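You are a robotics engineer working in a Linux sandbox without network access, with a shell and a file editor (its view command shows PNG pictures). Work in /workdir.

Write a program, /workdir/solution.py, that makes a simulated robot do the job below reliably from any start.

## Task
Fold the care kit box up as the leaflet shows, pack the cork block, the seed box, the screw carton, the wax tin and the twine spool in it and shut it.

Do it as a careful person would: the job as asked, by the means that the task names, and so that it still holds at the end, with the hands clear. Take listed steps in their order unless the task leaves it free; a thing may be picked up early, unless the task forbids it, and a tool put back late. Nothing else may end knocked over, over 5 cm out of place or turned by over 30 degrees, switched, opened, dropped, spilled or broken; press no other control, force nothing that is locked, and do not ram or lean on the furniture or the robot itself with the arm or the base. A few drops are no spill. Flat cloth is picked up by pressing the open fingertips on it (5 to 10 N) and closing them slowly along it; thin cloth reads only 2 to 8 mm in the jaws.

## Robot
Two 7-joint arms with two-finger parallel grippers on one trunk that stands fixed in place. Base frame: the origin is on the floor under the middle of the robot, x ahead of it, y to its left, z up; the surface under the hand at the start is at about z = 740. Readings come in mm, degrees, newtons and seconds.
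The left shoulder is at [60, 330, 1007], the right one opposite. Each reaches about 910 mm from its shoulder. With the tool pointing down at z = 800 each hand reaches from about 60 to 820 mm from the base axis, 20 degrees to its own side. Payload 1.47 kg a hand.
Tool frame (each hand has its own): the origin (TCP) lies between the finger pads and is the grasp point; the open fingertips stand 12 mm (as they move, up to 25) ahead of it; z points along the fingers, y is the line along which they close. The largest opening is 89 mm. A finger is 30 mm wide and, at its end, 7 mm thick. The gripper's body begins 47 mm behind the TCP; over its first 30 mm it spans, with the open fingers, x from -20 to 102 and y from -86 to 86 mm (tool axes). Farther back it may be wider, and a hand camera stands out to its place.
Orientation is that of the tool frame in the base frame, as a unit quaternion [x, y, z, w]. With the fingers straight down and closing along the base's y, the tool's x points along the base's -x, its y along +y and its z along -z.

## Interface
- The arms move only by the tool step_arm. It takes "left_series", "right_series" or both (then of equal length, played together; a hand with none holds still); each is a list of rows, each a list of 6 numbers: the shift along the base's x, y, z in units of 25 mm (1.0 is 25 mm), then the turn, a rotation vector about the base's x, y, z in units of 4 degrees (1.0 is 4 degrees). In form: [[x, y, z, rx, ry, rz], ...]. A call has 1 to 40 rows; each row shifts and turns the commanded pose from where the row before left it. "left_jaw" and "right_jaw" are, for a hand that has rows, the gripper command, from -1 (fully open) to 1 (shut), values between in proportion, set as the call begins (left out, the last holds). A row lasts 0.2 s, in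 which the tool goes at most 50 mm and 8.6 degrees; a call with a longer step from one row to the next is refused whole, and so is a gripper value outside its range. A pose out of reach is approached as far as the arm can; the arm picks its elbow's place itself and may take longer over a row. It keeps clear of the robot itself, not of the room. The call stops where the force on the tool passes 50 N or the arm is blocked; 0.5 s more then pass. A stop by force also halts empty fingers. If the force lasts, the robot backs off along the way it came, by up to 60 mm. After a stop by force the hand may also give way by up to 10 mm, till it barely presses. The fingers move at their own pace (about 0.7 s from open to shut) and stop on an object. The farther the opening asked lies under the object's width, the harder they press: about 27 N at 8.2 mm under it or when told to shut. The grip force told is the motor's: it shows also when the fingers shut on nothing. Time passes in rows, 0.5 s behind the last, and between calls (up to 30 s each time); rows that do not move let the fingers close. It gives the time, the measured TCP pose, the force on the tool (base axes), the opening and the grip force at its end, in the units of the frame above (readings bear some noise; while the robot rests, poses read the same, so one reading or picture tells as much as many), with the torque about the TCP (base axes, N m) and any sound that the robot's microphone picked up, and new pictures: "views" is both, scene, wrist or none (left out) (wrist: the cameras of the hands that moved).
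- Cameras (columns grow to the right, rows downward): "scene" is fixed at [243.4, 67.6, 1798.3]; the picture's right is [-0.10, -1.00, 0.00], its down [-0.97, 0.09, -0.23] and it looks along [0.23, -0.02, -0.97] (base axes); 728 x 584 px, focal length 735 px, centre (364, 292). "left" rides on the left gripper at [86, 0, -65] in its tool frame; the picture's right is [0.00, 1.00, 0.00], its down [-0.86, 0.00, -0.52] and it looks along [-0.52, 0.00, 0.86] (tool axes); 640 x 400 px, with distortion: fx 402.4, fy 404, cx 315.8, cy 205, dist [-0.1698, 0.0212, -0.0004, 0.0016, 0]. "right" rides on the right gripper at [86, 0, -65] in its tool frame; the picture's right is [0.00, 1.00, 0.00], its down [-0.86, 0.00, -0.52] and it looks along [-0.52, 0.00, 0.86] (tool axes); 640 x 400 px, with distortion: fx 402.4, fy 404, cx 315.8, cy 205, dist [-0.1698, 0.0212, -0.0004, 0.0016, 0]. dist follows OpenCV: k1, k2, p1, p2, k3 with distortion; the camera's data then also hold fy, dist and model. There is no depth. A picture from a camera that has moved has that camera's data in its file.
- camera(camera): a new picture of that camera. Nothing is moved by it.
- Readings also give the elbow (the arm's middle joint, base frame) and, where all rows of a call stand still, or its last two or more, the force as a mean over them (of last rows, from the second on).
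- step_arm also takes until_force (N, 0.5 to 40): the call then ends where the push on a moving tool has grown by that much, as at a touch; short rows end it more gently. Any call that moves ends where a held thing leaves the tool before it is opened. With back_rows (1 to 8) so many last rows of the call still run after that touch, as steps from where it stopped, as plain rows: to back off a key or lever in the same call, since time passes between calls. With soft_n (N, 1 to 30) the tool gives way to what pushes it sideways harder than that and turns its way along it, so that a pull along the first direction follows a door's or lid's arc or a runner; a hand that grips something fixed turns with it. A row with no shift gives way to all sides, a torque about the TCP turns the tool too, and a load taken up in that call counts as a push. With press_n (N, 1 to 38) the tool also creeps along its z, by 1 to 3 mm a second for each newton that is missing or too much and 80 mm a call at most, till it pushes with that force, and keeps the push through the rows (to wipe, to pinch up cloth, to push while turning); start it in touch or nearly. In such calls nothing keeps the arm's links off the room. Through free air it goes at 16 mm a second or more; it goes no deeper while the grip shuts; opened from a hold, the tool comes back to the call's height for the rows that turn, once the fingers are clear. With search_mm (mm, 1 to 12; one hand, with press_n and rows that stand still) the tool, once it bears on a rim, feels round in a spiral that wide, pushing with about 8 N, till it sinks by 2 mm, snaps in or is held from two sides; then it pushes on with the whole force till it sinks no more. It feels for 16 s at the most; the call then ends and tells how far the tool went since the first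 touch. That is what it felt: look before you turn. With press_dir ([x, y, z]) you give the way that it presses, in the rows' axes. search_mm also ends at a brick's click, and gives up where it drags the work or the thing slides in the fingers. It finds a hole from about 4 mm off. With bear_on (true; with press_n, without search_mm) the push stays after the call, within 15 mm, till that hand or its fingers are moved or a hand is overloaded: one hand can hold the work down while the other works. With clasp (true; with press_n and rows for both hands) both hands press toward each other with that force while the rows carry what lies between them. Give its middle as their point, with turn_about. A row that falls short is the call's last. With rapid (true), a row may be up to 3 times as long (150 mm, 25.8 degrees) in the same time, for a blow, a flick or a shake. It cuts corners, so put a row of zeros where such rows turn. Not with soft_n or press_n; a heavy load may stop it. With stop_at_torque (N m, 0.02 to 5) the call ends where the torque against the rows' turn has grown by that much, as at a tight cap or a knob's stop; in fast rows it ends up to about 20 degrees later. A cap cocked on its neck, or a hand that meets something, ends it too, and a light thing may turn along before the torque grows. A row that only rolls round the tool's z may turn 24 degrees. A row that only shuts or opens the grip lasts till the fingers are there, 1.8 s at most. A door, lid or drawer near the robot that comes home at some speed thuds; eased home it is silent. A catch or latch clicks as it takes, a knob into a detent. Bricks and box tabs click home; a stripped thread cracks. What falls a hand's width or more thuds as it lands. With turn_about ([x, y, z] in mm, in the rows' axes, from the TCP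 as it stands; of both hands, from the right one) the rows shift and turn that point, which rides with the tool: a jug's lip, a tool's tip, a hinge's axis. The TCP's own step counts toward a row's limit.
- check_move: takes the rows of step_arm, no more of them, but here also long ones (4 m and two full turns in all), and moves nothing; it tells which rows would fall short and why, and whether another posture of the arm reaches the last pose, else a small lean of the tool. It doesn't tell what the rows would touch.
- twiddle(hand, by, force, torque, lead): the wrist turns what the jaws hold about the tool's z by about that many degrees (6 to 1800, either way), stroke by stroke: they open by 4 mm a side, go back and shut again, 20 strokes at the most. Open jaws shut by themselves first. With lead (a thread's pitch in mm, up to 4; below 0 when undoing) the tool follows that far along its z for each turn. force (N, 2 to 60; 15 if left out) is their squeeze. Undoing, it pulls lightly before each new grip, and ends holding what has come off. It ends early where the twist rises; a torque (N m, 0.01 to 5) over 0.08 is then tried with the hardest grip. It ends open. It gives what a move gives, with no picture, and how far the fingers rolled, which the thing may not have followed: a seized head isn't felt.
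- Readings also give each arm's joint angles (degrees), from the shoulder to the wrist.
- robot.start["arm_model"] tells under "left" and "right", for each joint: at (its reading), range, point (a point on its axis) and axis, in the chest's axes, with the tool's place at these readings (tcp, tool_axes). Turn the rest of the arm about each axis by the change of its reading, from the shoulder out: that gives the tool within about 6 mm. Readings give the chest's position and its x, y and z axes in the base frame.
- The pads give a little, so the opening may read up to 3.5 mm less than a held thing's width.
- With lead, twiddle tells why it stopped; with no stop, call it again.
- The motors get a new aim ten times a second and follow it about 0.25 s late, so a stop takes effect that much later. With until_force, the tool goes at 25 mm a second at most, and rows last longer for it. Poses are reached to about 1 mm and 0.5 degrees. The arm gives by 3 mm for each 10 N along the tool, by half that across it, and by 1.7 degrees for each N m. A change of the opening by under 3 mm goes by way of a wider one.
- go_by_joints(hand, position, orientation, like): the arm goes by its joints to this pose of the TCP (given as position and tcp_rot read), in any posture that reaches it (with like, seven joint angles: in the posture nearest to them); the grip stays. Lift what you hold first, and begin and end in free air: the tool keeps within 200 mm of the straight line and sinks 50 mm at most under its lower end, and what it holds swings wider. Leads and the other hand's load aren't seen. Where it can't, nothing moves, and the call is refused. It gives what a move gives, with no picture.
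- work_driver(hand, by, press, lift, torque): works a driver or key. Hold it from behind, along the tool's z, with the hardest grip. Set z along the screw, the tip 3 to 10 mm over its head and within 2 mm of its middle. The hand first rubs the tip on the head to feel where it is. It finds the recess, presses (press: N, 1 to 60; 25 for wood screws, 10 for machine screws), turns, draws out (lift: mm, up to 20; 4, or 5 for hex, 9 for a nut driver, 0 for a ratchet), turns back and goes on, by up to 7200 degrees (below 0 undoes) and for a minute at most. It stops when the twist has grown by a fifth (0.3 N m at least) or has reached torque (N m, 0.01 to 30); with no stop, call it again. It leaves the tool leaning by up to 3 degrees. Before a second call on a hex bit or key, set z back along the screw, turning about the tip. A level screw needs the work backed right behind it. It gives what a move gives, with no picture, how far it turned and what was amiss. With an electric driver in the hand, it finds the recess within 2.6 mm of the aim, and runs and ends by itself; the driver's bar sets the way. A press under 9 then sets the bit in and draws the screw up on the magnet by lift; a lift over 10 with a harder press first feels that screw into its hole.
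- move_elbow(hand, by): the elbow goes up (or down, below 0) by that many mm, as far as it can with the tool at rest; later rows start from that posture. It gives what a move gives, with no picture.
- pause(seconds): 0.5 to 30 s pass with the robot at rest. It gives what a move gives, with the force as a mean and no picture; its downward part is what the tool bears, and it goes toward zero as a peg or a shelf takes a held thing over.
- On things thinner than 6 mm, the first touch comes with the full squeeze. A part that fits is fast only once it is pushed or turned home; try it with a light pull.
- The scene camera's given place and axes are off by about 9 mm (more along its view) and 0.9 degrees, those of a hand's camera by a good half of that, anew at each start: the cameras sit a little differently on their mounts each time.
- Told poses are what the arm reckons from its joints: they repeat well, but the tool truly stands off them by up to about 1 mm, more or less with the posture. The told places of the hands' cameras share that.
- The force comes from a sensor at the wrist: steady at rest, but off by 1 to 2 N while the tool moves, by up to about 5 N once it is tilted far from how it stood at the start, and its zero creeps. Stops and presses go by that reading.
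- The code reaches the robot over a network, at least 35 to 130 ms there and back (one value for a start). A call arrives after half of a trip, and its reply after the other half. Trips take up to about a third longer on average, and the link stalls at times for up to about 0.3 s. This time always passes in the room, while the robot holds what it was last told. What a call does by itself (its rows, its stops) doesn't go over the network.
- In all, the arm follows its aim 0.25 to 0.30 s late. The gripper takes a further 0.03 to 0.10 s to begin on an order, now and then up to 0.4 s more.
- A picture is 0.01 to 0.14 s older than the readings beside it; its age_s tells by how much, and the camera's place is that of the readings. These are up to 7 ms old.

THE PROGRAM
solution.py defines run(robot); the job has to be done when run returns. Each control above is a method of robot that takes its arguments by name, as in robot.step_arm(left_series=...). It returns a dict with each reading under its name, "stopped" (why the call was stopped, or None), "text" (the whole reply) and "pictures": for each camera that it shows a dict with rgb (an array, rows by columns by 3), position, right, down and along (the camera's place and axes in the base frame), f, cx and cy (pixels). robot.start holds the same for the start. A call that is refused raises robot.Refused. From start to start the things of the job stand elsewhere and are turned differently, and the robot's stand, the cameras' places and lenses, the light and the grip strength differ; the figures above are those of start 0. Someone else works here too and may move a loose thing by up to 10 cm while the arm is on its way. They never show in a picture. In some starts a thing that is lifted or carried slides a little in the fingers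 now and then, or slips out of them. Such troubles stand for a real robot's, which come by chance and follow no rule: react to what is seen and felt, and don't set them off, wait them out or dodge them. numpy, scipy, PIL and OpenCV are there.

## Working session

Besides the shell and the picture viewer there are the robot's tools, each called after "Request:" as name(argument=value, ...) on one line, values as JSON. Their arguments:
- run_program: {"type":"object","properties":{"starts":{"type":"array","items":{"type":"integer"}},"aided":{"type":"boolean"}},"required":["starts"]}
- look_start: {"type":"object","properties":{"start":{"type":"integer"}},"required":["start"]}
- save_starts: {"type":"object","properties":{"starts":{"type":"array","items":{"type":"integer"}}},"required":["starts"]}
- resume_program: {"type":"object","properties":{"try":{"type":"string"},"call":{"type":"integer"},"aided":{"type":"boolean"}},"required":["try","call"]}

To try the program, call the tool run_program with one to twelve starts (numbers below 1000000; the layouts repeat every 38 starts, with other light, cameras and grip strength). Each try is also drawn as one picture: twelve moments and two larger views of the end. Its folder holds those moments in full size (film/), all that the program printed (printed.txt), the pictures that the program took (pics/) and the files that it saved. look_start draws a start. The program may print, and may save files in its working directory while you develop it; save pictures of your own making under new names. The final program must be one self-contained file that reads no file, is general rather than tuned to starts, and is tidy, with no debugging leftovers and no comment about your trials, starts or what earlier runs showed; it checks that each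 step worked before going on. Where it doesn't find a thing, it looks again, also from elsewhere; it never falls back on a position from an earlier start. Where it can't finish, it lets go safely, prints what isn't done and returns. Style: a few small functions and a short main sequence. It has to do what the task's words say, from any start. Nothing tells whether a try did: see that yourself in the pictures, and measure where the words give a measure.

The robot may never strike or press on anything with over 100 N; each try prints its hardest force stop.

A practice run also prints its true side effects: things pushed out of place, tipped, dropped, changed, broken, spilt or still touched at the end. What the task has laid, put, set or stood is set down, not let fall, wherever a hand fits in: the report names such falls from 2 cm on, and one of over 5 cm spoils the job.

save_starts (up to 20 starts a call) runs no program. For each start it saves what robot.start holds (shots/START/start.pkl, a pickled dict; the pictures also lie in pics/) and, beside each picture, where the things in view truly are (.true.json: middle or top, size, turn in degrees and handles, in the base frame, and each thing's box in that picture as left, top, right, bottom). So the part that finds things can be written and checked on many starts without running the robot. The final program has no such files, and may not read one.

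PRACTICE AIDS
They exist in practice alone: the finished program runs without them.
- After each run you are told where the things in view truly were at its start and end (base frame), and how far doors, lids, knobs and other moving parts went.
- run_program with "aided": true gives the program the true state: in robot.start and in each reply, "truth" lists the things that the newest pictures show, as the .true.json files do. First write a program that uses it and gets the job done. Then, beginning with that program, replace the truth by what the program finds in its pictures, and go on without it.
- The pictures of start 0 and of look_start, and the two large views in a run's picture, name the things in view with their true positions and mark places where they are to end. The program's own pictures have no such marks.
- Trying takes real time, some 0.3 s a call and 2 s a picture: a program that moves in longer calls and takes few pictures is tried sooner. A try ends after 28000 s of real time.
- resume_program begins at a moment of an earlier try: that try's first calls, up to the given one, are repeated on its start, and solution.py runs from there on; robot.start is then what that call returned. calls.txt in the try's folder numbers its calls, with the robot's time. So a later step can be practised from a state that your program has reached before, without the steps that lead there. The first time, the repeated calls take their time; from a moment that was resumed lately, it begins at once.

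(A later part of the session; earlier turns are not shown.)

```bash
cd /workdir; cat src/c_model.py src/d_ground.py src/e_job.py
```

```text
# ---------------------------------------------------------------- the box

# The left half of each panel's cut edge while it lies flat.
CUTS = {
    "flap": edge_points([(290.6, 0, 290.6, 79), (287.9, 81.7, 256.8, 92.2)]),
    "wing": edge_points([(247.6, 101.7, 236.7, 129.6), (231.7, 132.2, 162.7, 132.2),
                         (158.8, 130.4, 146.7, 124), (146.7, 124, 134.2, 115.1)]),
    "back wall": edge_points([(115, 103, 78, 103)]),
    "front wall": edge_points([(-78, 103, -115, 103)]),
    "back ear": edge_points([(121.9, 116, 121.9, 132), (117.3, 135.2, 101.1, 143.2), (97, 142.9, 72, 142.9)]),
    "side": edge_points([(69, 145, -69, 145)]),
    "front ear": edge_points([(-73, 142.9, -104, 142.9), (-108.1, 142.1, -124.1, 134.1), (-126.4, 132, -126.4, 107)]),
    "inner wall": edge_points([(-129.3, 98.7, -163.3, 96.2), (-164.8, 95, -164.8, 76),
                               (-167.8, 70, -167.8, 42), (-164.8, 36, -164.8, 0)]),
    "slot": edge_points([(-65, 73, -65, 40), (-69.4, 40, -69.4, 73)]),
}
BEHIND_EARS = ("front wall", "back wall")
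BLANK = both_sides(np.vstack([cut for panel, cut in CUTS.items() if panel not in BEHIND_EARS]))
TRAY = both_sides(np.vstack([edge_points([(66, 103, -60, 103), (-66, 95, -66, 0)], height=45),
                             edge_points([(-66, 95, -66, 0)])]))
BACK_HINGE = np.array([74, 0, CARD / 2])
FLAP_HINGE = np.array([256, 0, CARD / 2])
WALL, LID, FLAP = 43.3, 138.7, 35.0


def slant(angle):
    """The direction that rises from u toward w by this angle."""
    return np.array([np.cos(np.radians(angle)), 0, np.sin(np.radians(angle))])


def on_lid(angle, along):
    """The point this far along the lid's outer face, the lid folded by this angle on an upright back wall."""
    return BACK_HINGE + WALL * slant(90.5) + along * slant(90.5 + angle) + CARD / 2 * slant(0.5 + angle)


def flanks(*lines):
    """Points along lines on the left of the box, and their twins on the right."""
    return both_sides(edge_points(lines, height=0))[:, :3]


WALLS = flanks((-70, 0, -70, 102), (-70, 102, 70, 102), (70, 102, 70, 60))

# What the box and the hands need of the table at each stage.
TRAY_ROOM = np.vstack([BLANK[:, :3], flanks((20, 178, -20, 178))])
LID_ROOM = flanks((-76, 110, 130, 110), (130, 132, 290, 132), (180, 166, 216, 166), (290, 50, 420, 50))
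PACKING_ROOM = flanks((-76, 112, 80, 112), (90, 150, 215, 150), (215, 60, 360, 60))


# ---------------------------------------------------------------- the table

class Ground:
    """The table as the survey shows it: its wood's colour, its front edge and the room between things."""

    STEP = 4.0
    XS, YS = np.arange(200, 1000, STEP), np.arange(-720, 640, STEP)

    def __init__(self, views, blank):
        beside = blank.point(BLANK[:, :3] + 12 * BLANK[:, 3:])[None]
        self.wood = {hand: np.nanmedian([tint(view.colours(beside)) for view in views if view.hand == hand], (0, 1, 2))
                     for hand in SIDE}
        cells = grid(self.XS, self.YS, 0)
        tints = np.array([tint(view.colours(cells, blur=2)) - self.wood[view.hand] for view in views])
        seen = np.isfinite(tints[..., 0]).sum(0)
        bare = ((tints[..., 0] > -0.17) & (np.abs(tints[..., 1]) < 0.11)).sum(0) >= 0.4 * seen
        u, v, _ = np.moveaxis(blank.local(cells), -1, 0)
        counted = (seen > 0) & ((np.abs(u - 62) > 235) | (np.abs(v) > 150))
        share = (bare & counted).sum(1) / np.maximum(counted.sum(1), 1)
        first = 3 + np.argmax((share[6:] + share[5:-1] - share[1:-5] - share[:-6])[:80])
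        self.edge = self.XS[first]
        bare[:first + 3] = True
        things = cv2.morphologyEx((~bare).astype(np.uint8), cv2.MORPH_OPEN, np.ones((4, 4)))
        things = cv2.morphologyEx(things, cv2.MORPH_CLOSE, np.ones((15, 15)))
        self.room = self.STEP * (cv2.distanceTransform(1 - things, cv2.DIST_L2, 5)
                                 - cv2.distanceTransform(things, cv2.DIST_L2, 5))

    def clearance(self, points):
        """How far these points are from the nearest thing; below 0 inside one."""
        i = np.clip(np.round((points[..., 0] - self.XS[0]) / self.STEP).astype(int), 0, len(self.XS) - 1)
        j = np.clip(np.round((points[..., 1] - self.YS[0]) / self.STEP).astype(int), 0, len(self.YS) - 1)
        return self.room[i, j]

    def place(self, x, outline):
        """The frame at this x that keeps the outline clear of things, as near to both arms as may be."""
        def cost(frame):
            return abs(frame.y + 140) + 10 * max(0, 10 - self.clearance(frame.point(outline)).min())
        return min((Frame(x, y) for y in np.arange(-320, -60, self.STEP)), key=cost)

    def waypoint(self, start, goal):
        """A frame on the way from start to goal that the blank can be slid to in one go."""
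        shift, spin = np.array([goal.x - start.x, goal.y - start.y]), wrap(goal.yaw - start.yaw)
        share = min(1, 110 / (np.linalg.norm(shift) + 1e-6), 25 / (abs(spin) + 1e-6))
        if share == 1:
            return goal

        def cost(aside):
            x, y = [start.x, start.y] + share * shift + aside
            frames = [Frame(start.x + part * (x - start.x), start.y + part * (y - start.y),
                            start.yaw + part * share * spin) for part in (0.5, 1)]
            overlap = sum(max(0, 10 - self.clearance(frame.point(BLANK[::3, :3])).min()) for frame in frames)
            return np.linalg.norm(aside) + 10 * overlap + 10 * max(0, self.edge + 40 - x), frames[1]
        asides = [np.array([dx, dy]) for dx in range(-80, 81, 10) for dy in range(-80, 81, 10)]
        return min(map(cost, asides), key=lambda pair: pair[0])[1]


# ---------------------------------------------------------------- the job's state

TRAVEL = 66           # fingertips pass over everything that stands on the table
LOOK = 146
FORWARD, BACKWARD = down(0), down(180)
SURVEY = {"right": [(400, -200, 275, 180), (480, -120, 195, 90), (560, -200, 235, 0), (500, -260, 125, -90)],
          "left": [(420, 200, 275, 180), (400, -80, 235, 180), (450, -150, 155, -90), (520, -60, 195, 0),
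                   (500, -40, 115, 90)]}
PARKED = {"right": ROOM.tips((480, -480, 180), outward("right")), "left": ROOM.tips((480, 200, 180), outward("left"))}


class Job:
    """The robot, the table, where the box stands and what has been done to it."""

    def __init__(self, robot):
        self.rig = Rig(robot)
        self.ground = None
        self.box = None
        self.flat = {(panel, hand) for panel in CUTS if panel not in BEHIND_EARS for hand in SIDE}
        self.goods = [Good(*data) for data in GOODS]

    def edges(self):
        flat = [CUTS[panel] if hand == "left" else mirrored(CUTS[panel]) for panel, hand in sorted(self.flat)]
        return np.vstack(flat + ([] if ("slot", "left") in self.flat else [TRAY]))

    def go(self, hand, points, tool=None, **options):
        """Take the fingertips through points of the box's frame."""
        tool = outward(hand) if tool is None else tool
        self.rig.move({hand: [self.box.tips(point, tool) for point in points]}, **options)

    def rise(self, *hands, height=TRAVEL):
        paths = {}
        for hand in hands:
            position, tool = self.rig.pose(hand)
            paths[hand] = [(position + UP * max(0, TABLE + height - self.rig.tips(hand)[2]), tool)]
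        self.rig.move(paths)

    def hover(self, hand, u, v, height=LOOK):
        """The path up and over to a place beside or above the box."""
        position, tool = self.rig.pose(hand)
        clear = position + UP * max(0, TABLE + TRAVEL - self.rig.tips(hand)[2]), tool
        return {hand: [clear, self.box.tips((u, v, height), outward(hand))]}

    def recognise(self, view):
        """Find the box anew in a picture, near where it stood or else farther off."""
        edges = self.edges()
        for span, spin, step in ((12, 5, 1.5), (140, 45, 3)):
            yaws = self.box.yaw + np.arange(-spin, spin + 0.1, step / 2)
            found = refine([view], edges, search([view], edges, self.box, span, yaws, step))
            if agreement([view], edges, found) > 0.5:
                self.box = found
                return True
        return False

    def locate(self, hand, u, v):
        """Look at the box from above this place, and from higher up if it doesn't show."""
        for height in (LOOK, LOOK + 110):
            self.rig.move(self.hover(hand, u, v, height))
            view = self.rig.look(hand)
            if self.recognise(view):
                return view
        raise Trouble("the box is not to be seen")

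    def bear_on(self, hand, newtons, against=(0, 0, 0), rows=9):
        """Press down and keep pressing; the slant toward the shoulder makes up for the arm's give."""
        inward = unit((SHOULDER[hand] - self.rig.tips(hand)) * [1, 1, 0])
        self.rig.press(hand, newtons, 0.3 * inward + self.box.axes @ against - UP, [STILL] * rows, bear_on=True)
        if self.rig.force(hand)[2] < newtons / 2 or abs(self.rig.tips(hand)[2] - TABLE) > 10:
            raise Trouble("the %s hand doesn't hold the box down" % hand)

    def hold(self, hand, u, v, against):
        """Pin the box to the table with shut fingers, braced against a push that is to come."""
        self.rig.move(self.hover(hand, u, v, TRAVEL), gap=0)
        self.go(hand, [(u, v, 8.5)])
        self.bear_on(hand, 35, against)


# ---------------------------------------------------------------- finding and placing the blank

def survey(job):
    """Look at the table with both hands; find the blank, the cameras' mounts and the free room."""
    rig = job.rig
    for shift in ((0, 0, 0), (40, 40, 30)):
        poses = {hand: [ROOM.tips(np.add(stop[:3], shift), down(stop[3])) for stop in SURVEY[hand]] for hand in SIDE}
        for hand in SIDE:
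            rig.settle(hand, *poses[hand][0])
        views = []
        for hand in ("right", "left"):
            for pose in poses[hand]:
                rig.move({hand: [pose]}, gap=89)
                views.append(rig.look(hand))
            if hand == "right":
                rig.move({hand: [PARKED[hand]]})
        blank = search(views, BLANK[::2], Frame(540, -100), 320, range(-180, 180, 3), 4)
        blank = refine(views, BLANK, blank, rig.mounts, windows=(10, 7, 4, 2.5, 2))
        if all(agreement([view for view in views if view.hand == hand], BLANK, blank) > 0.5 for hand in SIDE):
            job.box, job.ground = blank, Ground(views, blank)
            return
        rig.mounts = {hand: np.zeros(6) for hand in SIDE}
    raise Trouble("the flat box is not to be seen")


def is_near(frame, goal, mm, degrees):
    return np.linalg.norm(frame.origin - goal.origin) < mm and abs(wrap(frame.yaw - goal.yaw)) < degrees


def slide_blank(job, goal):
    """Slide the blank under two fingertips, each pressing on one of its small panels."""
    spots = [(u, v * SIDE[hand], 0) for panel, u, v in (("front ear", -98, 123), ("back ear", 96, 123), ("wing", 198, 114))
             for hand in SIDE if (panel, hand) in job.flat]

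    def cost(pair):
        left, right = (np.array([job.box.point(spot), goal.point(spot)]) for spot in pair)
        far = max(np.linalg.norm(left - SHOULDER["left"], axis=1).max(), np.linalg.norm(right - SHOULDER["right"], axis=1).max())
        overhang = job.ground.edge + 28 - min(left[:, 0].min(), right[:, 0].min())
        crowding = 150 - (left[:, 1] - right[:, 1]).min()
        return max(far, 700) - 0.3 * np.linalg.norm(left[0] - right[0]) + 20 * max(0, overhang, crowding)

    pair = dict(zip(SIDE, min(((left, right) for left in spots for right in spots), key=cost)))

    def poses(frame, height):
        return {hand: ROOM.tips(frame.point(spot) + UP * (height - TABLE), outward(hand)) for hand, spot in pair.items()}

    job.rig.move({hand: [poses(job.box, TRAVEL)[hand], poses(job.box, 6)[hand]] for hand in pair}, gap=0)
    way = [Frame(job.box.x + part * (goal.x - job.box.x), job.box.y + part * (goal.y - job.box.y),
                 job.box.yaw + part * wrap(goal.yaw - job.box.yaw)) for part in (0.5, 1)]
    rows = job.rig.rows({hand: [poses(frame, 6)[hand] for frame in way] for hand in pair}, mm=8, degrees=3)
    job.rig.play({hand: [STILL] * 5 + series for hand, series in rows.items()}, press_n=14, press_dir=[0, 0, -1])
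    job.box = goal
    job.rise(*pair)


def place_blank(job):
    """Bring the blank square in front of the robot, where both hands reach all round it."""
    goal = job.ground.place(max(460, job.ground.edge + 50), TRAY_ROOM)
    for _ in range(12):
        if is_near(job.box, goal, 16, 4) and job.ground.clearance(job.box.point(TRAY_ROOM)).min() > 2:
            return
        slide_blank(job, job.ground.waypoint(job.box, goal))
        job.locate("right", *job.box.local(job.box.point((40, 0, 0)) - 130 * ACROSS)[:2])
    if not is_near(job.box, goal, 30, 10):
        raise Trouble("the flat box doesn't slide into reach")
```

```bash
cd /workdir; cat src/f_fold.py src/g_goods.py
```

```text
# ---------------------------------------------------------------- folding the tray

def arc_rows(inward, radius, start, end, count):
    """Rows along which the free edge of a panel swings up."""
    angles = np.radians(np.linspace(start, end, count + 1))
    points = radius * (np.outer(-np.cos(angles), inward) + np.outer(np.sin(angles), UP))
    return [row(step) for step in np.diff(points, axis=0)]


def pry_up(job, hand, edge, out, tool, radius, newtons, angle=45):
    """Press the side of the fingers against a flat panel's edge and take it up by friction."""
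    outside = edge + (HALF_FINGER + 4) * out
    job.go(hand, [outside + TRAVEL * UP, outside + 5 * UP], tool, gap=0)
    job.go(hand, [outside - UP], tool, mm=3, rest=1)
    inward = -job.box.axes @ out
    job.rig.press(hand, newtons, inward, [STILL] * 7 + arc_rows(inward, radius, 0, angle, 9))


def fold_panel(job, hand, hinge, tool, length, newtons, top, wait, flat=True):
    """Pry a panel up, get under it and push it past upright, since it springs back."""
    out = tool[:, 0]

    def at(away, up):
        return hinge + (away + HALF_FINGER) * out + up * UP

    def under(angle, radius, up):
        cos, sin = np.cos(np.radians(angle)), np.sin(np.radians(angle))
        return at(radius * cos + CARD / 2 * sin, radius * sin + CARD / 2 * (1 - cos) + up)

    if flat:
        pry_up(job, hand, hinge + length * out, out, tool, length, newtons)
        job.rig.play({hand: arc_rows(-job.box.axes @ out, length, 48, 75, 5)})
        job.go(hand, [at(0.8 * length, length + 4), at(length + 4, length - 8), at(length + 4, 4)], tool, mm=20)
    else:
        job.go(hand, [at(length + 4, TRAVEL), at(length + 4, 4)], tool, gap=0)
    over = list(zip(np.linspace(90, top, 5), np.linspace(0.7 * length, length - 8, 5)))
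    job.go(hand, [under(angle, length, -14) for angle in (25, 40, 60)]
           + [under(angle, radius, -1) for angle, radius in over], tool, mm=9, rest=wait)
    job.go(hand, [under(angle, radius, 2) for angle, radius in over[-2::-1]]
           + [under(60, length, -8), at(0.6 * length, TRAVEL)], tool, mm=20)


def fold_sides(job):
    for hand, side in (("right", -1), ("left", 1)):
        other = OTHER[hand]
        job.rig.move(job.hover(hand, 0, 135 * side) | job.hover(other, 0, -45 * side, TRAVEL))
        job.hold(other, 0, -45 * side, 0.15 * side * ACROSS)
        job.locate(hand, 0, 135 * side)
        fold_panel(job, hand, 101.5 * side * ACROSS, outward(hand), 43.5, 15, 150, 25)
        job.flat -= {("side", hand), ("front ear", hand), ("back ear", hand)}
        job.locate(hand, 0, 135 * side)


def sweep_ear(job, hand, end):
    """Swing the ear at one end (-1 front, 1 back) of a standing side inward, past square."""
    side = SIDE[hand]

    def behind(angle, off=0, height=11):
        cos, sin = np.cos(np.radians(angle)), np.sin(np.radians(angle))
        along, normal = np.array([end * cos, -side * sin]), np.array([end * sin, side * cos])
        finger = normal / np.maximum(np.abs(normal), 0.5) * [9, HALF_FINGER]
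        return (*([end * 70.8, side * 103] + 38 * along + (CARD / 2 + off) * normal + finger), height)

    job.go(hand, [behind(-5, 18, TRAVEL), behind(-5, 18)], mm=30)
    job.go(hand, [behind(angle) for angle in np.linspace(0, 152, 11)], mm=12, rest=12)
    job.go(hand, [behind(134), behind(115), behind(95), behind(78, 3), behind(78, 3, TRAVEL)], mm=25)


def fold_ears(job):
    for hand, side in SIDE.items():
        if hand == "right":
            job.rig.move(job.hover("right", 0, -135) | job.hover("left", 48, 72, TRAVEL))
            job.hold("left", 48, 72, -0.15 * ALONG)
            job.locate(hand, 0, 135 * side)
        for end in (-1, 1):
            sweep_ear(job, hand, end)
        job.flat |= {(panel, hand) for panel in BEHIND_EARS}
        job.locate(hand, 0, 135 * side)


def crease_front_wall(job):
    """Pry the inner wall up and crease it at the wall's top, which leaves a corner to push on."""
    job.go("right", [(-184, -25, TRAVEL + 30)], FORWARD)
    pry_up(job, "right", np.array([-164.8, -25, 0]), -ALONG, FORWARD, 90, 10, angle=30)
    job.go("right", [(-155, -25, 44), (-130, -25, 44), (-112, -25, 40), (-91, -25, 33)], FORWARD, mm=6, rest=4)
    job.go("right", [(-115, -25, 45), (-140, -25, 75), (-140, -40, 90)], FORWARD, mm=20)
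    job.flat -= {(panel, hand) for panel in ("front wall", "inner wall") for hand in SIDE}
    job.locate("right", -120, -130)


def raise_front_wall(job):
    """Push the front wall upright with one pad; the other finger then pins the base."""
    def path(*points, gap=64):
        return {"right": [job.box.pad((u, -54, w), outward("right"), gap) for u, w in points]}

    job.locate("right", 60, -130)
    job.rig.move(path((-146, 85), (-146, 14), gap=89), gap=89)
    job.rig.move(path((-129, 12), (-125, 3.5)), mm=6, gap=64)
    inward = job.box.axes @ ALONG
    job.rig.press("right", 12, inward, [STILL] * 6 + arc_rows(inward, 43, 5, 50, 10))
    job.rig.move(path((-92, 30), (-77, 26)), mm=6)
    job.rig.move(path((-78, 12), (-78, 3)), mm=8)
    job.bear_on("right", 20, rows=6)


def lock_front_wall(job):
    """Straddle the front wall, roll the inner wall down and pinch it until its tabs are over the slots."""
    rig = job.rig

    def path(gap, *points, tilt=0):
        return {"left": [job.box.pad((u, 77, w), turn(ACROSS, -tilt) @ outward("left"), gap) for u, w in points]}

    job.locate("left", 60, 130)
    job.go("left", [(-59, 100, 100)], gap=46)
    rig.move(path(46, (-82, 75)))
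    rig.move(path(46, (-82, 30), (-82, 10)), mm=6)
    rig.move(path(46, (-82, 3)), mm=3, rest=1)
    rig.move(path(46, (-89, 3.3)), mm=3, rest=1)
    rig.move(path(26, (-78, 3.5)), gap=26, rest=3)
    rig.move(path(20, (-77, 4)), gap=0, rest=3)
    for tilt in (4, 8, 12):
        if rig.gap("left") > 14:
            rig.move(path(20, (-77, 4), tilt=tilt), rest=3)
    for tilt in (6, 0):
        rig.move(path(10, (-75.4, 4), tilt=tilt), rest=3)
    pinched = rig.gap("left")
    rig.grip("left", 30)
    job.rise("left")
    if pinched > 12:
        raise Trouble("the inner wall doesn't go down")
    rig.move({"right": [job.box.pad((-84, -54, w), outward("right"), 64) for w in (5, 75)]})
    job.flat -= {("slot", hand) for hand in SIDE}


def fold_front_wall(job):
    crease_front_wall(job)
    raise_front_wall(job)
    lock_front_wall(job)


# ---------------------------------------------------------------- folding the lid

def grip_front_wall(job):
    job.go("left", [(-70.7, 70, TRAVEL)], gap=35)
    job.go("left", [(-70.7, 70, 20)])
    if not 6 < job.rig.grip("left", 0) < 13:
        raise Trouble("the front wall is not in the left hand")


def slide_tray(job, goal):
    """Slide the box by its front wall, which the left hand holds, and let go."""
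    position, tool = job.rig.pose("left")
    job.rig.move({"left": [(goal.point(job.box.local(position)), goal.axes @ job.box.axes.T @ tool)]},
                 mm=12, degrees=2, rest=1)
    job.box = goal
    job.rig.grip("left", 35)
    job.rise("left")


def fold_wing(job, hand, against):
    side, other = SIDE[hand], OTHER[hand]
    job.rig.move(job.hover(hand, 190, 150 * side) | job.hover(other, 150, -60 * side, TRAVEL))
    job.hold(other, 150, -60 * side, against)
    job.locate(hand, 190, 150 * side)
    fold_panel(job, hand, np.array([198, 96.3 * side, 0]), outward(hand), 35.9, 15, 154, 25)
    job.flat -= {("wing", hand)}
    job.locate(hand, 150, 150 * side)


def fold_lid_edges(job):
    job.rig.move(job.hover("right", 0, -135))
    job.locate("left", 60, 150)
    grip_front_wall(job)
    slide_tray(job, job.ground.place(max(400, job.ground.edge - 10), LID_ROOM))
    fold_wing(job, "right", (0.1, -0.1, 0))
    job.go("right", [(310, -30, TRAVEL)], FORWARD)
    fold_panel(job, "right", np.array([256, -30, 0]), FORWARD, 34.6, 20, 100, 2)
    job.flat -= {("flap", hand) for hand in SIDE}
    fold_wing(job, "left", 0.15 * ACROSS)


def lift_lid_by_flap(job):
    """Pinch the flap, bend it just enough, and lift the lid by it until a finger fits under."""
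    rig, tool = job.rig, outward("right")
    job.go("right", [(266, -50, TRAVEL)], gap=60)
    job.go("right", [(266, -50, 11.5)])
    job.go("right", [(258, -50, 11.5)], gap=20, rest=2)
    job.go("right", [(256, -50, 11.5)], gap=0, rest=3)
    if not 1.2 < rig.gap("right") < 7:
        raise Trouble("the flap is not in the right hand")
    held = job.box.local(rig.pose("right")[0]) - FLAP_HINGE

    def lifted(angle, lean, pull=3, off=0):
        tilt = turn(ACROSS, -lean)
        hinge = BACK_HINGE + (WALL + LID + pull) * slant(angle)
        return job.box.point(hinge + tilt @ (held + off * UP)), job.box.axes @ tilt @ tool

    rig.move({"right": [lifted(0, 14, pull=0), lifted(0, 30, pull=0)]}, degrees=4, rest=15)
    rig.move({"right": [lifted(angle, 0.6 * angle) for angle in (5, 15, 30, 45, 55)]}, mm=14, degrees=4, rest=10)
    rig.move({"right": [lifted(40, 18), lifted(25, 3)]}, mm=14, degrees=4)
    rig.grip("right", 45)
    rig.move({"right": [lifted(25, 3, off=45)]})


def push_back_wall_up(job):
    """Push the lid forward from behind, so that the back wall folds, and let it spring back."""
    def path(*points):
        return {"right": [job.box.nose((u, -40, w), FORWARD) for u, w in points]}

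    arc = [(BACK_HINGE + 176 * slant(angle) - 19 * UP)[::2] for angle in (26, 32, 40, 50)]
    job.rig.move(path((230, 170), (278, 130), (276, 40)), gap=0)
    job.rig.move(path((255, 45), *arc, (150, 125), (110, 140), (70, 142), (30, 135)), mm=12, rest=5)
    job.rig.move(path((110, 145), (200, 130), (250, 170)), mm=25)


def raise_back_wall(job):
    job.rise("right")
    job.locate("right", 60, -150)
    grip_front_wall(job)
    lift_lid_by_flap(job)
    job.flat = set()
    push_back_wall_up(job)
    job.rig.move({"right": [job.box.tips((120, -230, 170), outward("right"))]})
    slide_tray(job, job.ground.place(max(470, job.ground.edge + 78), PACKING_ROOM))
    job.locate("right", 60, -200)


# ---------------------------------------------------------------- the goods

# Ranges of warmth, greenness and lightness, counted from those of the table's wood.
ORANGE = (0.13, -0.02, -0.05), (0.6, 0.12, 9)
BROWN = (0.2, -0.09, -9), (0.9, 0.12, 9)
RED = (0.1, -0.6, -9), (0.9, -0.09, 0)
GREEN = (-1.0, 0.12, -9), (-0.1, 0.9, 9)
BLUE = (-3, -0.2, -9), (-0.65, 0.12, 9)
YELLOW = (-0.02, 0.14, -0.5), (3, 1.0, 9)
TAN = (0.03, 0.01, -0.35), (0.24, 0.12, 9)
BOARD = 12.0
LABEL = 0.87          # of the tin's width


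class Good:
    """A thing to pack: its size, the colours of its top and its sides, and its place in the box."""

    def __init__(self, name, size, top, sides, slot):
        self.name, self.top, self.sides, self.slot = name, top, sides, np.array(slot, float)
        self.length, self.width, self.height = size
        self.round = self.length == self.width
        self.frame, self.floor = None, BOARD
        if self.round:
            self.rim = np.array([heading(angle) for angle in range(0, 360, 15)]) * self.width / 2
        else:
            self.rim = np.array([(1, 1, 0), (-1, 1, 0), (-1, -1, 0), (1, -1, 0)]) * size / 2


GOODS = [("cork block", (60, 34, 22), [ORANGE], [BROWN, RED], (-22, 57)),
         ("seed box", (58, 36, 20), [GREEN], [GREEN], (-22, -56)),
         ("screw carton", (50, 32, 26), [BLUE], [BLUE], (-24, 1)),
         ("wax tin", (46, 46, 22), [YELLOW], [], (38, -12)),
         ("twine spool", (38, 38, 30), [TAN], [GREEN], (40, 55))]


def painted(tints, colours):
    mask = np.zeros(tints.shape[:2], np.uint8)
    for low, high in colours:
        mask |= ((tints > low) & (tints < high)).all(-1)
    return cv2.morphologyEx(mask, cv2.MORPH_CLOSE, np.ones((7, 7)))


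def likeness(view, good, top, sides, frame, floor):
    """How well the good, standing in this frame, covers its colours in the picture (1 at best)."""
    lid, foot = (view.pixels(frame.point(good.rim + height * UP)) for height in (floor + good.height, floor))
    if not good.sides:
        lid = foot = view.pixels(frame.point(LABEL * good.rim + (floor + good.height) * UP))
    body = np.vstack([lid, foot])
    halo = body.mean(0) + 1.3 * (body - body.mean(0))
    low = np.clip(halo.min(0), 0, top.shape[::-1]).astype(int)
    high = np.clip(halo.max(0) + 1, 0, top.shape[::-1]).astype(int)
    if (high - low).min() < 2:
        return 0.0
    zone = np.zeros((high - low)[::-1], np.uint8)
    for label, points in enumerate((halo, body, lid), 1):
        cv2.fillConvexPoly(zone, cv2.convexHull(np.round(16 * (points - low)).astype(np.int32)), label, shift=4)
    top, sides = (mask[low[1]:high[1], low[0]:high[0]] for mask in (top, sides))
    score = float(top[zone == 3].sum()) + float(sides[zone == 2].sum()) - float((top | sides)[zone == 1].sum())
    return score / cv2.contourArea(cv2.convexHull(body.astype(np.float32)))


def climb(score, frame):
    """Shift and turn the frame, in ever smaller steps, while that raises its score."""
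    best = score(frame)
    for step in (8, 4, 2, 1, 0.5):
        moves = step * np.vstack([np.diag([1, 1, 2]), -np.diag([1, 1, 2])])
        while True:
            frames = [Frame(frame.x + dx, frame.y + dy, frame.yaw + spin) for dx, dy, spin in moves]
            scores = [score(other) for other in frames]
            if max(scores) <= best:
                break
            best, frame = max(scores), frames[np.argmax(scores)]
    return best, frame


def spot(job, view, good):
    """Find the good in a picture and note where it stands; tell whether it shows."""
    tints = tint(cv2.GaussianBlur(view.rgb, (0, 0), 1)) - job.ground.wood[view.hand]
    top, sides = painted(tints, good.top), painted(tints, good.sides)
    cells = grid(Ground.XS, Ground.YS, BOARD + good.height)
    pixels = np.clip(view.pixels(cells), -50, 5000).astype(np.float32)
    seen = cv2.remap(top.astype(np.float32), pixels, None, cv2.INTER_LINEAR)
    blobs = cv2.GaussianBlur(seen, (0, 0), 2.5) - cv2.GaussianBlur(seen, (0, 0), 7)
    peaks = np.argwhere((blobs == cv2.dilate(blobs, np.ones((9, 9)))) & (blobs > 0.15))
    fits = []
    for i, j in sorted(peaks, key=lambda peak: -blobs[tuple(peak)])[:4]:
        for floor in (BOARD, CARD / 2):
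            def score(frame):
                return likeness(view, good, top, sides, frame, floor) + 0.004 * floor
            fits += [(*climb(score, Frame(*cells[i, j, :2], yaw)), floor) for yaw in ((0,) if good.round else (0, 60, 120))]
    quality, frame, floor = max(fits, key=lambda fit: fit[0], default=(0, None, None))
    if quality > 0.55:
        good.frame, good.floor = frame, floor
    return quality > 0.55
```

```bash
cd /workdir; cat src/h_pack.py src/i_shut.py; cat my/hook.py my/build.sh my/off.py my/sub.py my/sheet.py
```

```text
# ---------------------------------------------------------------- packing

CARRY = 58
OVERLOOK = [(430, 150, 230, 180), (450, -80, 230, 180), (520, 100, 230, -90), (520, 100, 230, 90)]


def look_for(job, good):
    """Look over the board and then elsewhere until the good shows, noting the others on the way."""
    job.rise("left", height=LOOK)
    for *place, azimuth in OVERLOOK:
        job.rig.move(job.rig.swing("left", *ROOM.tips(place, down(azimuth))), gap=89)
        view = job.rig.look("left")
        if good in [other for other in job.goods if (other is good or not other.frame) and spot(job, view, other)]:
            return
    raise Trouble("the %s is not to be seen" % good.name)


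def grasp_axes(job, good):
    """Tool axes that grip the good's width, with fingers and camera clear of what stands around."""
    centre = good.frame.origin
    arm = bearing(centre - SHOULDER["left"])
    others = [other.frame.point(share * other.rim + (1 - share) * np.roll(other.rim, 1, 0))
              for other in job.goods if other.frame and other is not good for share in (0.25, 0.5, 0.75, 1)]
    around = np.vstack(others + [job.box.point(WALLS)])

    def option(azimuth):
        rolled = np.clip(wrap(azimuth - arm), -168, 168)
        tool = down(arm + rolled)
        x, y, _ = np.abs((around - centre) @ tool).T
        crowding = np.minimum(HALF_FINGER + 5 - x, good.width / 2 + 28 - y).max()
        camera = centre + 115 * tool[:, 0]
        u, v, _ = job.box.local(camera)
        cost = 5 * max(0, crowding) + 2 * max(0, camera[0] - 660) + 5 * max(0, min(u - 50, 150 - abs(v)))
        return cost + abs(wrap(azimuth - arm - rolled)) + abs(rolled + 125) / 20, tool

    azimuths = range(0, 360, 10) if good.round else (good.frame.yaw, good.frame.yaw + 180)
    return min(map(option, azimuths), key=lambda pair: pair[0])[1]


def above(good, tool, height):
    return ROOM.tips((good.frame.x, good.frame.y, height), tool)


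def holds(job, good):
    return -5 < job.rig.gap("left") - good.width < 4


def pick(job, good):
    """Look at the good from close above and, if it is still there, grip and lift it."""
    rig, expected, tool = job.rig, good.frame, grasp_axes(job, good)
    rig.move(rig.swing("left", *above(good, tool, LOOK)), gap=89)
    rig.move({"left": [above(good, tool, 100)]})
    if not spot(job, rig.look("left"), good):
        good.frame = None
        return False
    tool, aimed = grasp_axes(job, good), tool
    if np.linalg.norm(good.frame.origin - expected.origin) > 25 or tool[:, 0] @ aimed[:, 0] < 0.8:
        return False
    rig.move({"left": [above(good, tool, CARRY)]}, gap=good.width + 18)
    rig.attempt({"left": [above(good, tool, good.floor + 2)]}, mm=5, until_force=6)
    if rig.tips("left")[2] < TABLE + good.floor + good.height - 8:
        rig.grip("left", 0)
    if not holds(job, good):
        rig.grip("left", good.width + 18)
    rig.attempt({"left": [above(good, tool, CARRY)]}, mm=15)
    return holds(job, good)


def put(job, good):
    """Carry the good low over the box's wall and set it down in its place."""
    rig, (u, v) = job.rig, good.slot
    beside = job.box.tips((-20, 190, CARRY), BACKWARD)
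    for path in (lambda: {"left": [(beside[0], rig.pose("left")[1])]}, lambda: rig.swing("left", *beside),
                 lambda: {"left": [job.box.tips((u, v, CARRY), BACKWARD)]}):
        if rig.attempt(path(), mm=25) or not holds(job, good):
            return False
    rig.attempt({"left": [job.box.tips((u, v, 1), BACKWARD)]}, mm=4, until_force=5)
    if not holds(job, good) or rig.tips("left")[2] > TABLE + 20:
        return False
    rig.grip("left", good.width + 7)
    job.rise("left")
    good.frame, good.floor = Frame(*job.box.point((u, v, 0))[:2], job.box.yaw), CARD
    return True


def pack(job, good):
    for _ in range(8):
        if not good.frame:
            look_for(job, good)
        job.rise("left", height=LOOK)
        if pick(job, good):
            if put(job, good):
                return
            let_go(job)
            good.frame = None
    raise Trouble("the %s doesn't stay in the hand" % good.name)


def pack_goods(job):
    job.rig.move({"right": [PARKED["right"]]})
    for good in job.goods:
        pack(job, good)


# ---------------------------------------------------------------- shutting the lid

def lid_finger(job, angle, along=57, lean=0):
    """The right hand's pose with its fingertips on the lid, folded by this angle."""
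    return job.box.nose(on_lid(angle, along), turn(ACROSS, lean) @ FORWARD)


def front_fingers(job, point, lean):
    """The left hand's pose with its open fingers' edge at this point by the front wall."""
    return job.box.nose(point, turn(ACROSS, -lean) @ BACKWARD, ahead=tip_ahead(89))


def brace_front_wall(job):
    """Stand the open left fingers before the front wall, so that the box can't slide."""
    job.rig.move(job.rig.swing("left", *front_fingers(job, (-112, 60, 184), 20)), gap=89)
    job.rig.move({"left": [front_fingers(job, (u, 0, w), 20) for u, w in ((-97, 94), (-82, 29), (-75.8, 29))]})


def swing_lid_over(job):
    """Push the lid from behind: first the back wall comes upright, then the lid comes over."""
    def poses(*points):
        return [job.box.nose((u, 0, w), FORWARD) for u, w in points]

    job.rig.move({"right": [job.box.tips((150, -170, 210), FORWARD)] + poses((250, 190), (228, 140), (225, 85))}, gap=0)
    job.rig.move({"right": poses((195, 95), (150, 122), (110, 130), (70, 125))
                  + [lid_finger(job, 25, 70), lid_finger(job, 45), lid_finger(job, 58, lean=4),
                     lid_finger(job, 70, lean=8)]}, mm=10)


def tuck_flap(job):
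    """Bend the flap's tip in behind the front wall while the lid comes down."""
    def flap_tip(angle):
        return front_fingers(job, on_lid(70, LID) + FLAP * slant(160.5 + angle) - (1.5, 0, 5.3), 8)

    rig = job.rig
    rig.move({"left": [front_fingers(job, (-92, 0, 35), 20), front_fingers(job, (-90, 0, 62), 8), flap_tip(64)]}, mm=10)
    rig.move({"left": [flap_tip(angle) for angle in (75, 88, 102)]}, mm=4, rest=1)
    rig.move({"right": [lid_finger(job, 76, lean=8)], "left": [front_fingers(job, (-63, 0, 48.5), 8)]}, mm=2)
    rig.move({"right": [lid_finger(job, 83, lean=6)]}, mm=3)
    if rig.force("right")[2] > 12:
        raise Trouble("the flap doesn't go in")
    rig.move({"left": [front_fingers(job, (-95, 0, 55), 20)]}, mm=8)


def press_lid_home(job):
    rig = job.rig
    rig.move({"right": [lid_finger(job, 89)]}, mm=3)
    rig.attempt({"right": [lid_finger(job, 96)]}, mm=1, until_force=7)
    rig.call("pause", seconds=8)
    rig.move({"right": [lid_finger(job, 85)]}, mm=3)
    job.rise("left", "right", height=LOOK)


def shut_lid(job):
    job.locate("left", 0, 190)
    brace_front_wall(job)
    swing_lid_over(job)
    tuck_flap(job)
    press_lid_home(job)
    job.rig.move(job.hover("left", 0, 190) | job.hover("right", 0, -190))
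    job.locate("right", 0, -190)
    job.locate("left", 0, 190)


# ---------------------------------------------------------------- the whole job

def let_go(job):
    """Set down what the left hand carries, open both hands a little and lift them clear."""
    rig = job.rig
    for hand in SIDE:
        position, tool = rig.pose(hand)
        if rig.now[hand + "_grip_force"] > 5 and rig.gap(hand) > 1.2:
            if rig.gap(hand) > 16:
                rig.attempt({hand: [(position + UP * (TABLE - rig.tips(hand)[2]), tool)]}, mm=4, until_force=5)
            rig.grip(hand, rig.gap(hand) + 12)
        rig.attempt({hand: [(rig.pose(hand)[0] + UP * max(0, TABLE + LOOK - rig.tips(hand)[2]), tool)]}, mm=20)


STEPS = [("finding the flat box", survey),
         ("sliding it into reach", place_blank),
         ("folding the sides", fold_sides),
         ("folding the ears", fold_ears),
         ("folding and locking the front wall", fold_front_wall),
         ("folding the lid's wings and flap", fold_lid_edges),
         ("raising the back wall", raise_back_wall),
         ("packing the goods", pack_goods),
         ("shutting the lid", shut_lid)]


def run(robot):
    job = Job(robot)
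    for k, (_, step) in enumerate(STEPS):
        try:
            step(job)
        except (Trouble, robot.Refused) as trouble:
            let_go(job)
            print("Stopped: %s. Not done: %s." % (trouble, "; ".join(name for name, _ in STEPS[k:])))
            return
    print("The box is folded, packed and shut.")


# ======== dev hook (never in the final program)
import pickle as _pk, time as _tm, sys as _sys, traceback as _tb, json as _js
_LOG = open("log.txt", "a", buffering=1)
_D = dict(n=0, job=None, truth={}, t=0)
np.set_printoptions(precision=1, suppress=True, linewidth=200)
def _log(*a): print(*a, file=_LOG)
def _where():
    f = _sys._getframe(1); names = []
    while f:
        n = f.f_code.co_name
        if f.f_globals is globals() and n[0] not in "_<" and n not in ("call", "play", "attempt", "move", "go", "run"): names.append(n)
        f = f.f_back
    return "<".join(names[:3])
def _true_box():
    t = _D["truth"].get("care kit box")
    return t and Frame(t["centre"][0], t["centre"][1], wrap(t["yaw"] + 90))
class _Proxy:
    def __init__(s, robot): s._r = robot; s.start = robot.start; s.Refused = robot.Refused; s._take(robot.start)
    def _take(s, r):
        t = r.get("truth")
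        _D["t"] = r.get("t") or _D["t"]
        if t:
            now = {x["name"].replace("care kit box ", ""): x for x in (t["things"] if isinstance(t, dict) else t)}
            _D["truth"].update(now); _D["fresh"] = now
    def __getattr__(s, name):
        def _f(**kw):
            _D["n"] += 1
            try: r = getattr(s._r, name)(**kw)
            except Exception as e:
                _log(_D["n"], _where(), "REFUSED", e); raise
            s._take(r); job = _D["job"]; B = job.box if job and job.box else ROOM
            if name == "camera":
                fr = _D.get("fresh", {}); T = _true_box()
                _log(_D["n"], _where(), "PIC", kw["camera"], T and "box %.1f %.1f %.1f" % (T.x, T.y, T.yaw),
                     " ".join("%s=%.0f" % ("".join(w[0] for w in k.split()), v["now"]) for k, v in fr.items() if "now" in v and abs(v["now"]) > .6))
                _js.dump(dict(n=_D["n"], where=_where(), hand=kw["camera"], truth=_D["truth"], fresh=list(fr), box=[B.x, B.y, B.yaw],
                              pose=[job.rig.now[kw["camera"] + k] for k in ("_position", "_tcp_rot", "_finger_gap")] if kw["camera"] != "scene" else None,
                              other=[job.rig.now[OTHER[kw["camera"]] + k] for k in ("_position", "_tcp_rot", "_finger_gap")] if kw["camera"] != "scene" else None), _PICS)
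                _PICS.write("\n"); _PICS.flush()
                return r
            out = []
            for h in SIDE:
                if h + "_series" in kw or kw.get("hand") == h or name == "pause":
                    R = Rotation.from_quat(r[h + "_tcp_rot"]).as_matrix()
                    out.append("%s %s F%s g%.1f" % (h[0].upper(), B.local(np.array(r[h + "_position"]) + TIP * R[:, 2]), np.array(r[h + "_contact_force"]) @ B.axes, r[h + "_finger_gap"]))
            notes = [l[:200] for l in r["text"].split("\n") if any(w in l for w in ("reach", "short", "heard", "stopp"))]
            _log(_D["n"], "t%.0f" % r["t"], _where(), *out, *(["!!"] + notes if notes else []))
            return r
        return _f
_PICS = open("pics.jsonl", "a")
_recognise = Job.recognise
def _rec(self, view):
    old = self.box; ok = _recognise(self, view); T = _true_box()
    if T and "care kit box" in _D.get("fresh", {}):
        e = np.r_[T.local(self.box.origin)[:2], wrap(self.box.yaw - T.yaw)]
        _log("   recognise", ok, "err", e, "agree %.2f" % agreement([view], self.edges(), self.box), "was off", np.r_[T.local(old.origin)[:2], wrap(old.yaw - T.yaw)])
        if DEV.get("box") and (not ok or np.abs(e).max() > DEV["box"]):
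            self.box = T; _log("   TRUTH USED"); return True
    else: _log("   recognise", ok, "%.1f %.1f %.1f" % (self.box.x, self.box.y, self.box.yaw), "agree %.2f" % agreement([view], self.edges(), self.box))
    return ok
Job.recognise = _rec
_spot = spot
def spot(job, view, good):
    ok = _spot(job, view, good); t = _D.get("fresh", {}).get(good.name)
    if t:
        e = ok and np.array([good.frame.x - t["centre"][0], good.frame.y - t["centre"][1], 0 if good.round else wrap(good.frame.yaw - t["yaw"], 180)])
        _log("   spot", good.name, ok, "err", e, "floor", good.floor, "true", t["centre"], t.get("tilt"))
        if DEV.get("goods") and (not ok or np.abs(e).max() > DEV["goods"]):
            good.frame = Frame(t["centre"][0], t["centre"][1], t.get("yaw") or 0); good.floor = max(0, t["centre"][2] - TABLE - good.height / 2); _log("   TRUTH USED"); return True
    else: _log("   spot", good.name, ok, good.frame and good.frame.origin, good.floor)
    return ok
def _wrap(k, step):
    def _step(job):
        _D["job"] = job
        if DEV.get("resume"):
            if k < DEV["resume"][1]: return
            if k == DEV["resume"][1]:
                st = _pk.load(open("/workdir/runs/%s/state%d.pkl" % tuple(DEV["resume"]), "rb"))
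                job.rig.mounts, job.rig.clicks, job.flat, job.box, _D["n"] = st["mounts"], st["clicks"], st["flat"], Frame(*st["box"]), st["n"]
                job.ground = Ground.__new__(Ground); job.ground.__dict__.update(st["ground"]); job.__dict__.update(st.get("extra", {}))
        if k > DEV.get("until", 99): return
        if job.box:
            _pk.dump(dict(mounts=job.rig.mounts, clicks=job.rig.clicks, flat=job.flat, box=(job.box.x, job.box.y, job.box.yaw), ground=job.ground.__dict__, n=_D["n"],
                          extra={a: b for a, b in job.__dict__.items() if a not in ("rig", "ground", "box", "flat", "goods")}), open("state%d.pkl" % k, "wb"))
        _log("==== step", k, STEPS[k][0], "after call", _D["n"], "t", _D["t"], _tm.strftime("%H:%M:%S"))
        try: step(job)
        except Trouble as e:
            _log("TROUBLE", e, _tb.format_exc()[-600:]); raise
    return _step
STEPS = [(name, _wrap(k, step)) for k, (name, step) in enumerate(STEPS)]
_run = run
def run(robot):
    _run(_Proxy(robot))
#!/bin/bash
# usage: build.sh "dict(...)" (dev) or build.sh (final)
cd /workdir; cat src/*.py > solution.py
if [ -n "$1" ]; then echo "DEV = $1" >> solution.py; cat my/hook.py >> solution.py; [ -n "$2" ] && cat $2 >> solution.py; fi
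python3 -m pyflakes solution.py 2>/dev/null; python3 -c "exec(open('/workdir/solution.py').read().replace('open(\"log.txt\"','open(\"/tmp/log.txt\"').replace('open(\"pics.jsonl\"','open(\"/tmp/pics.jsonl\"'))"; wc -l solution.py
import sys,glob,json,os,time
sys.path.insert(0,'/workdir/my')
import cam
def loadsrc(*parts):
    g={}
    for p in parts: exec(compile(open(p if '/' in p else f'/workdir/src/{p}.py').read(),p,'exec'),g)
    return g
def pics(run,lo=1,hi=9999):
    out=[]
    for f in sorted(glob.glob(f'/workdir/runs/{run}/pics/*.png')):
        n,h=os.path.basename(f)[:-4].split('_')
        if h in('left','right') and lo<=int(n)<=hi: out.append((int(n),h,cam.load(f)))
    return out
def true_things(n):
    T={}
    for c in ('scene','left','right'):
        for t in json.load(open(f'/workdir/shots/{n}/pics/000_{c}.true.json'))['things']: T[t['name']]=t
    return T
import pickle,numpy as np
np.set_printoptions(precision=1,suppress=True,linewidth=200)
def source(): return ''.join(open(f).read() for f in sorted(glob.glob('/workdir/src/*.py')))
def shots(run):
    "[(info, picture)] of a hooked run"
    info=[json.loads(l) for l in open(f'/workdir/runs/{run}/pics.jsonl')];info=[i for i in info if i['hand']!='scene']
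    P=pics(run);P=P[len(P)-len(info):]
    return [(i,p) for i,(n,h,p) in zip(info,P)]
def mkview(g,i,p,mounts):
    v=g['View'](p,i['hand'],mounts[i['hand']]);v.hide_fingers(np.array(i['pose'][0]),g['Rotation'].from_quat(i['pose'][1]).as_matrix(),i['pose'][2]);v.info=i
    t=i['truth']['care kit box'];v.true=g['Frame'](t['centre'][0],t['centre'][1],g['wrap'](t['yaw']+90));return v
def err(g,f,T): return np.r_[T.local(f.origin)[:2],g['wrap'](f.yaw-T.yaw)]
def state(run,k): return pickle.load(open(f'/workdir/runs/{run}/state{k}.pkl','rb'))
def draw(g,v,frame,edges=None,pts=None):
    import cv2
    im=np.ascontiguousarray(np.nan_to_num(v.rgb,nan=60)[...,::-1].astype(np.uint8))
    if edges is not None:
        o,s=g['trace'](v,edges,frame,3.5)
        for p,a,b in zip(v.pixels(frame.point(edges[:,:3])),o,s):
            if abs(p).max()<3000: cv2.circle(im,(int(p[0]),int(p[1])),2,(0,200,0) if abs(a)<1.8 else (0,0,255) if b else (255,0,0),-1)
    if pts is not None:
        for p in v.pixels(frame.point(pts)).reshape(-1,2): cv2.circle(im,(int(p[0]),int(p[1])),1,(255,255,0),-1)
    return im
def sub(p,a,b):
    p='/workdir/src/'+p+'.py';s=open(p).read();assert a in s,(p,a);open(p,'w').write(s.replace(a,b))
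def between(p,a,b,new):
    "replace from marker a up to (not including) marker b"
    p='/workdir/src/'+p+'.py';s=open(p).read();i=s.index(a);j=s.index(b,i+1) if b else len(s);open(p,'w').write(s[:i]+new+s[j:])
import sys,cv2,numpy as np
def sheet(files,out,cols=3,scale=1.0,labels=None):
    ims=[cv2.imread(f) if isinstance(f,str) else f for f in files]
    ims=[cv2.resize(i,None,fx=scale,fy=scale,interpolation=cv2.INTER_AREA if scale<1 else cv2.INTER_CUBIC) for i in ims]
    h=max(i.shape[0] for i in ims);w=max(i.shape[1] for i in ims)
    rows=(len(ims)+cols-1)//cols
    S=np.zeros((rows*h,cols*w,3),np.uint8)
    for k,i in enumerate(ims):
        S[k//cols*h:k//cols*h+i.shape[0],k%cols*w:k%cols*w+i.shape[1]]=i
        l=labels[k] if labels else (files[k][-28:] if isinstance(files[k],str) else str(k))
        cv2.putText(S,l,(k%cols*w+4,k//cols*h+14),0,0.45,(0,255,255),1)
    cv2.imwrite(out,S)
if __name__=='__main__':
    sheet(sys.argv[4:],sys.argv[1],int(sys.argv[2]),float(sys.argv[3]))
```

```bash
cd /workdir; ls runs | tail -20; ls my; ls runs/048_start4; nproc; free -g
```

```text
040_start4
041_start4
042_start4
043_start4
044_start4
045_start4
046_start12
046_start16
046_start17
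046_start23
046_start25
046_start7
047_start12
047_start16
047_start4
047_start7
048_start12
048_start3
048_start4
048_start7
a.png
b.png
build.sh
cam.py
close_ok.py
e1.py
hook.py
lib.py
maps.py
off.py
s1.png
s2.png
sheet.py
src_048
sub.py
calls.txt
film
film.png
log.txt
pics
pics.jsonl
printed.txt
solution.py
state1.pkl
state2.pkl
state3.pkl
state4.pkl
state5.pkl
state6.pkl
state7.pkl
state8.pkl
2
               total        used        free      shared  buff/cache   available
Mem:               3           0           3           0           0           3
Swap:              0           0           0
```

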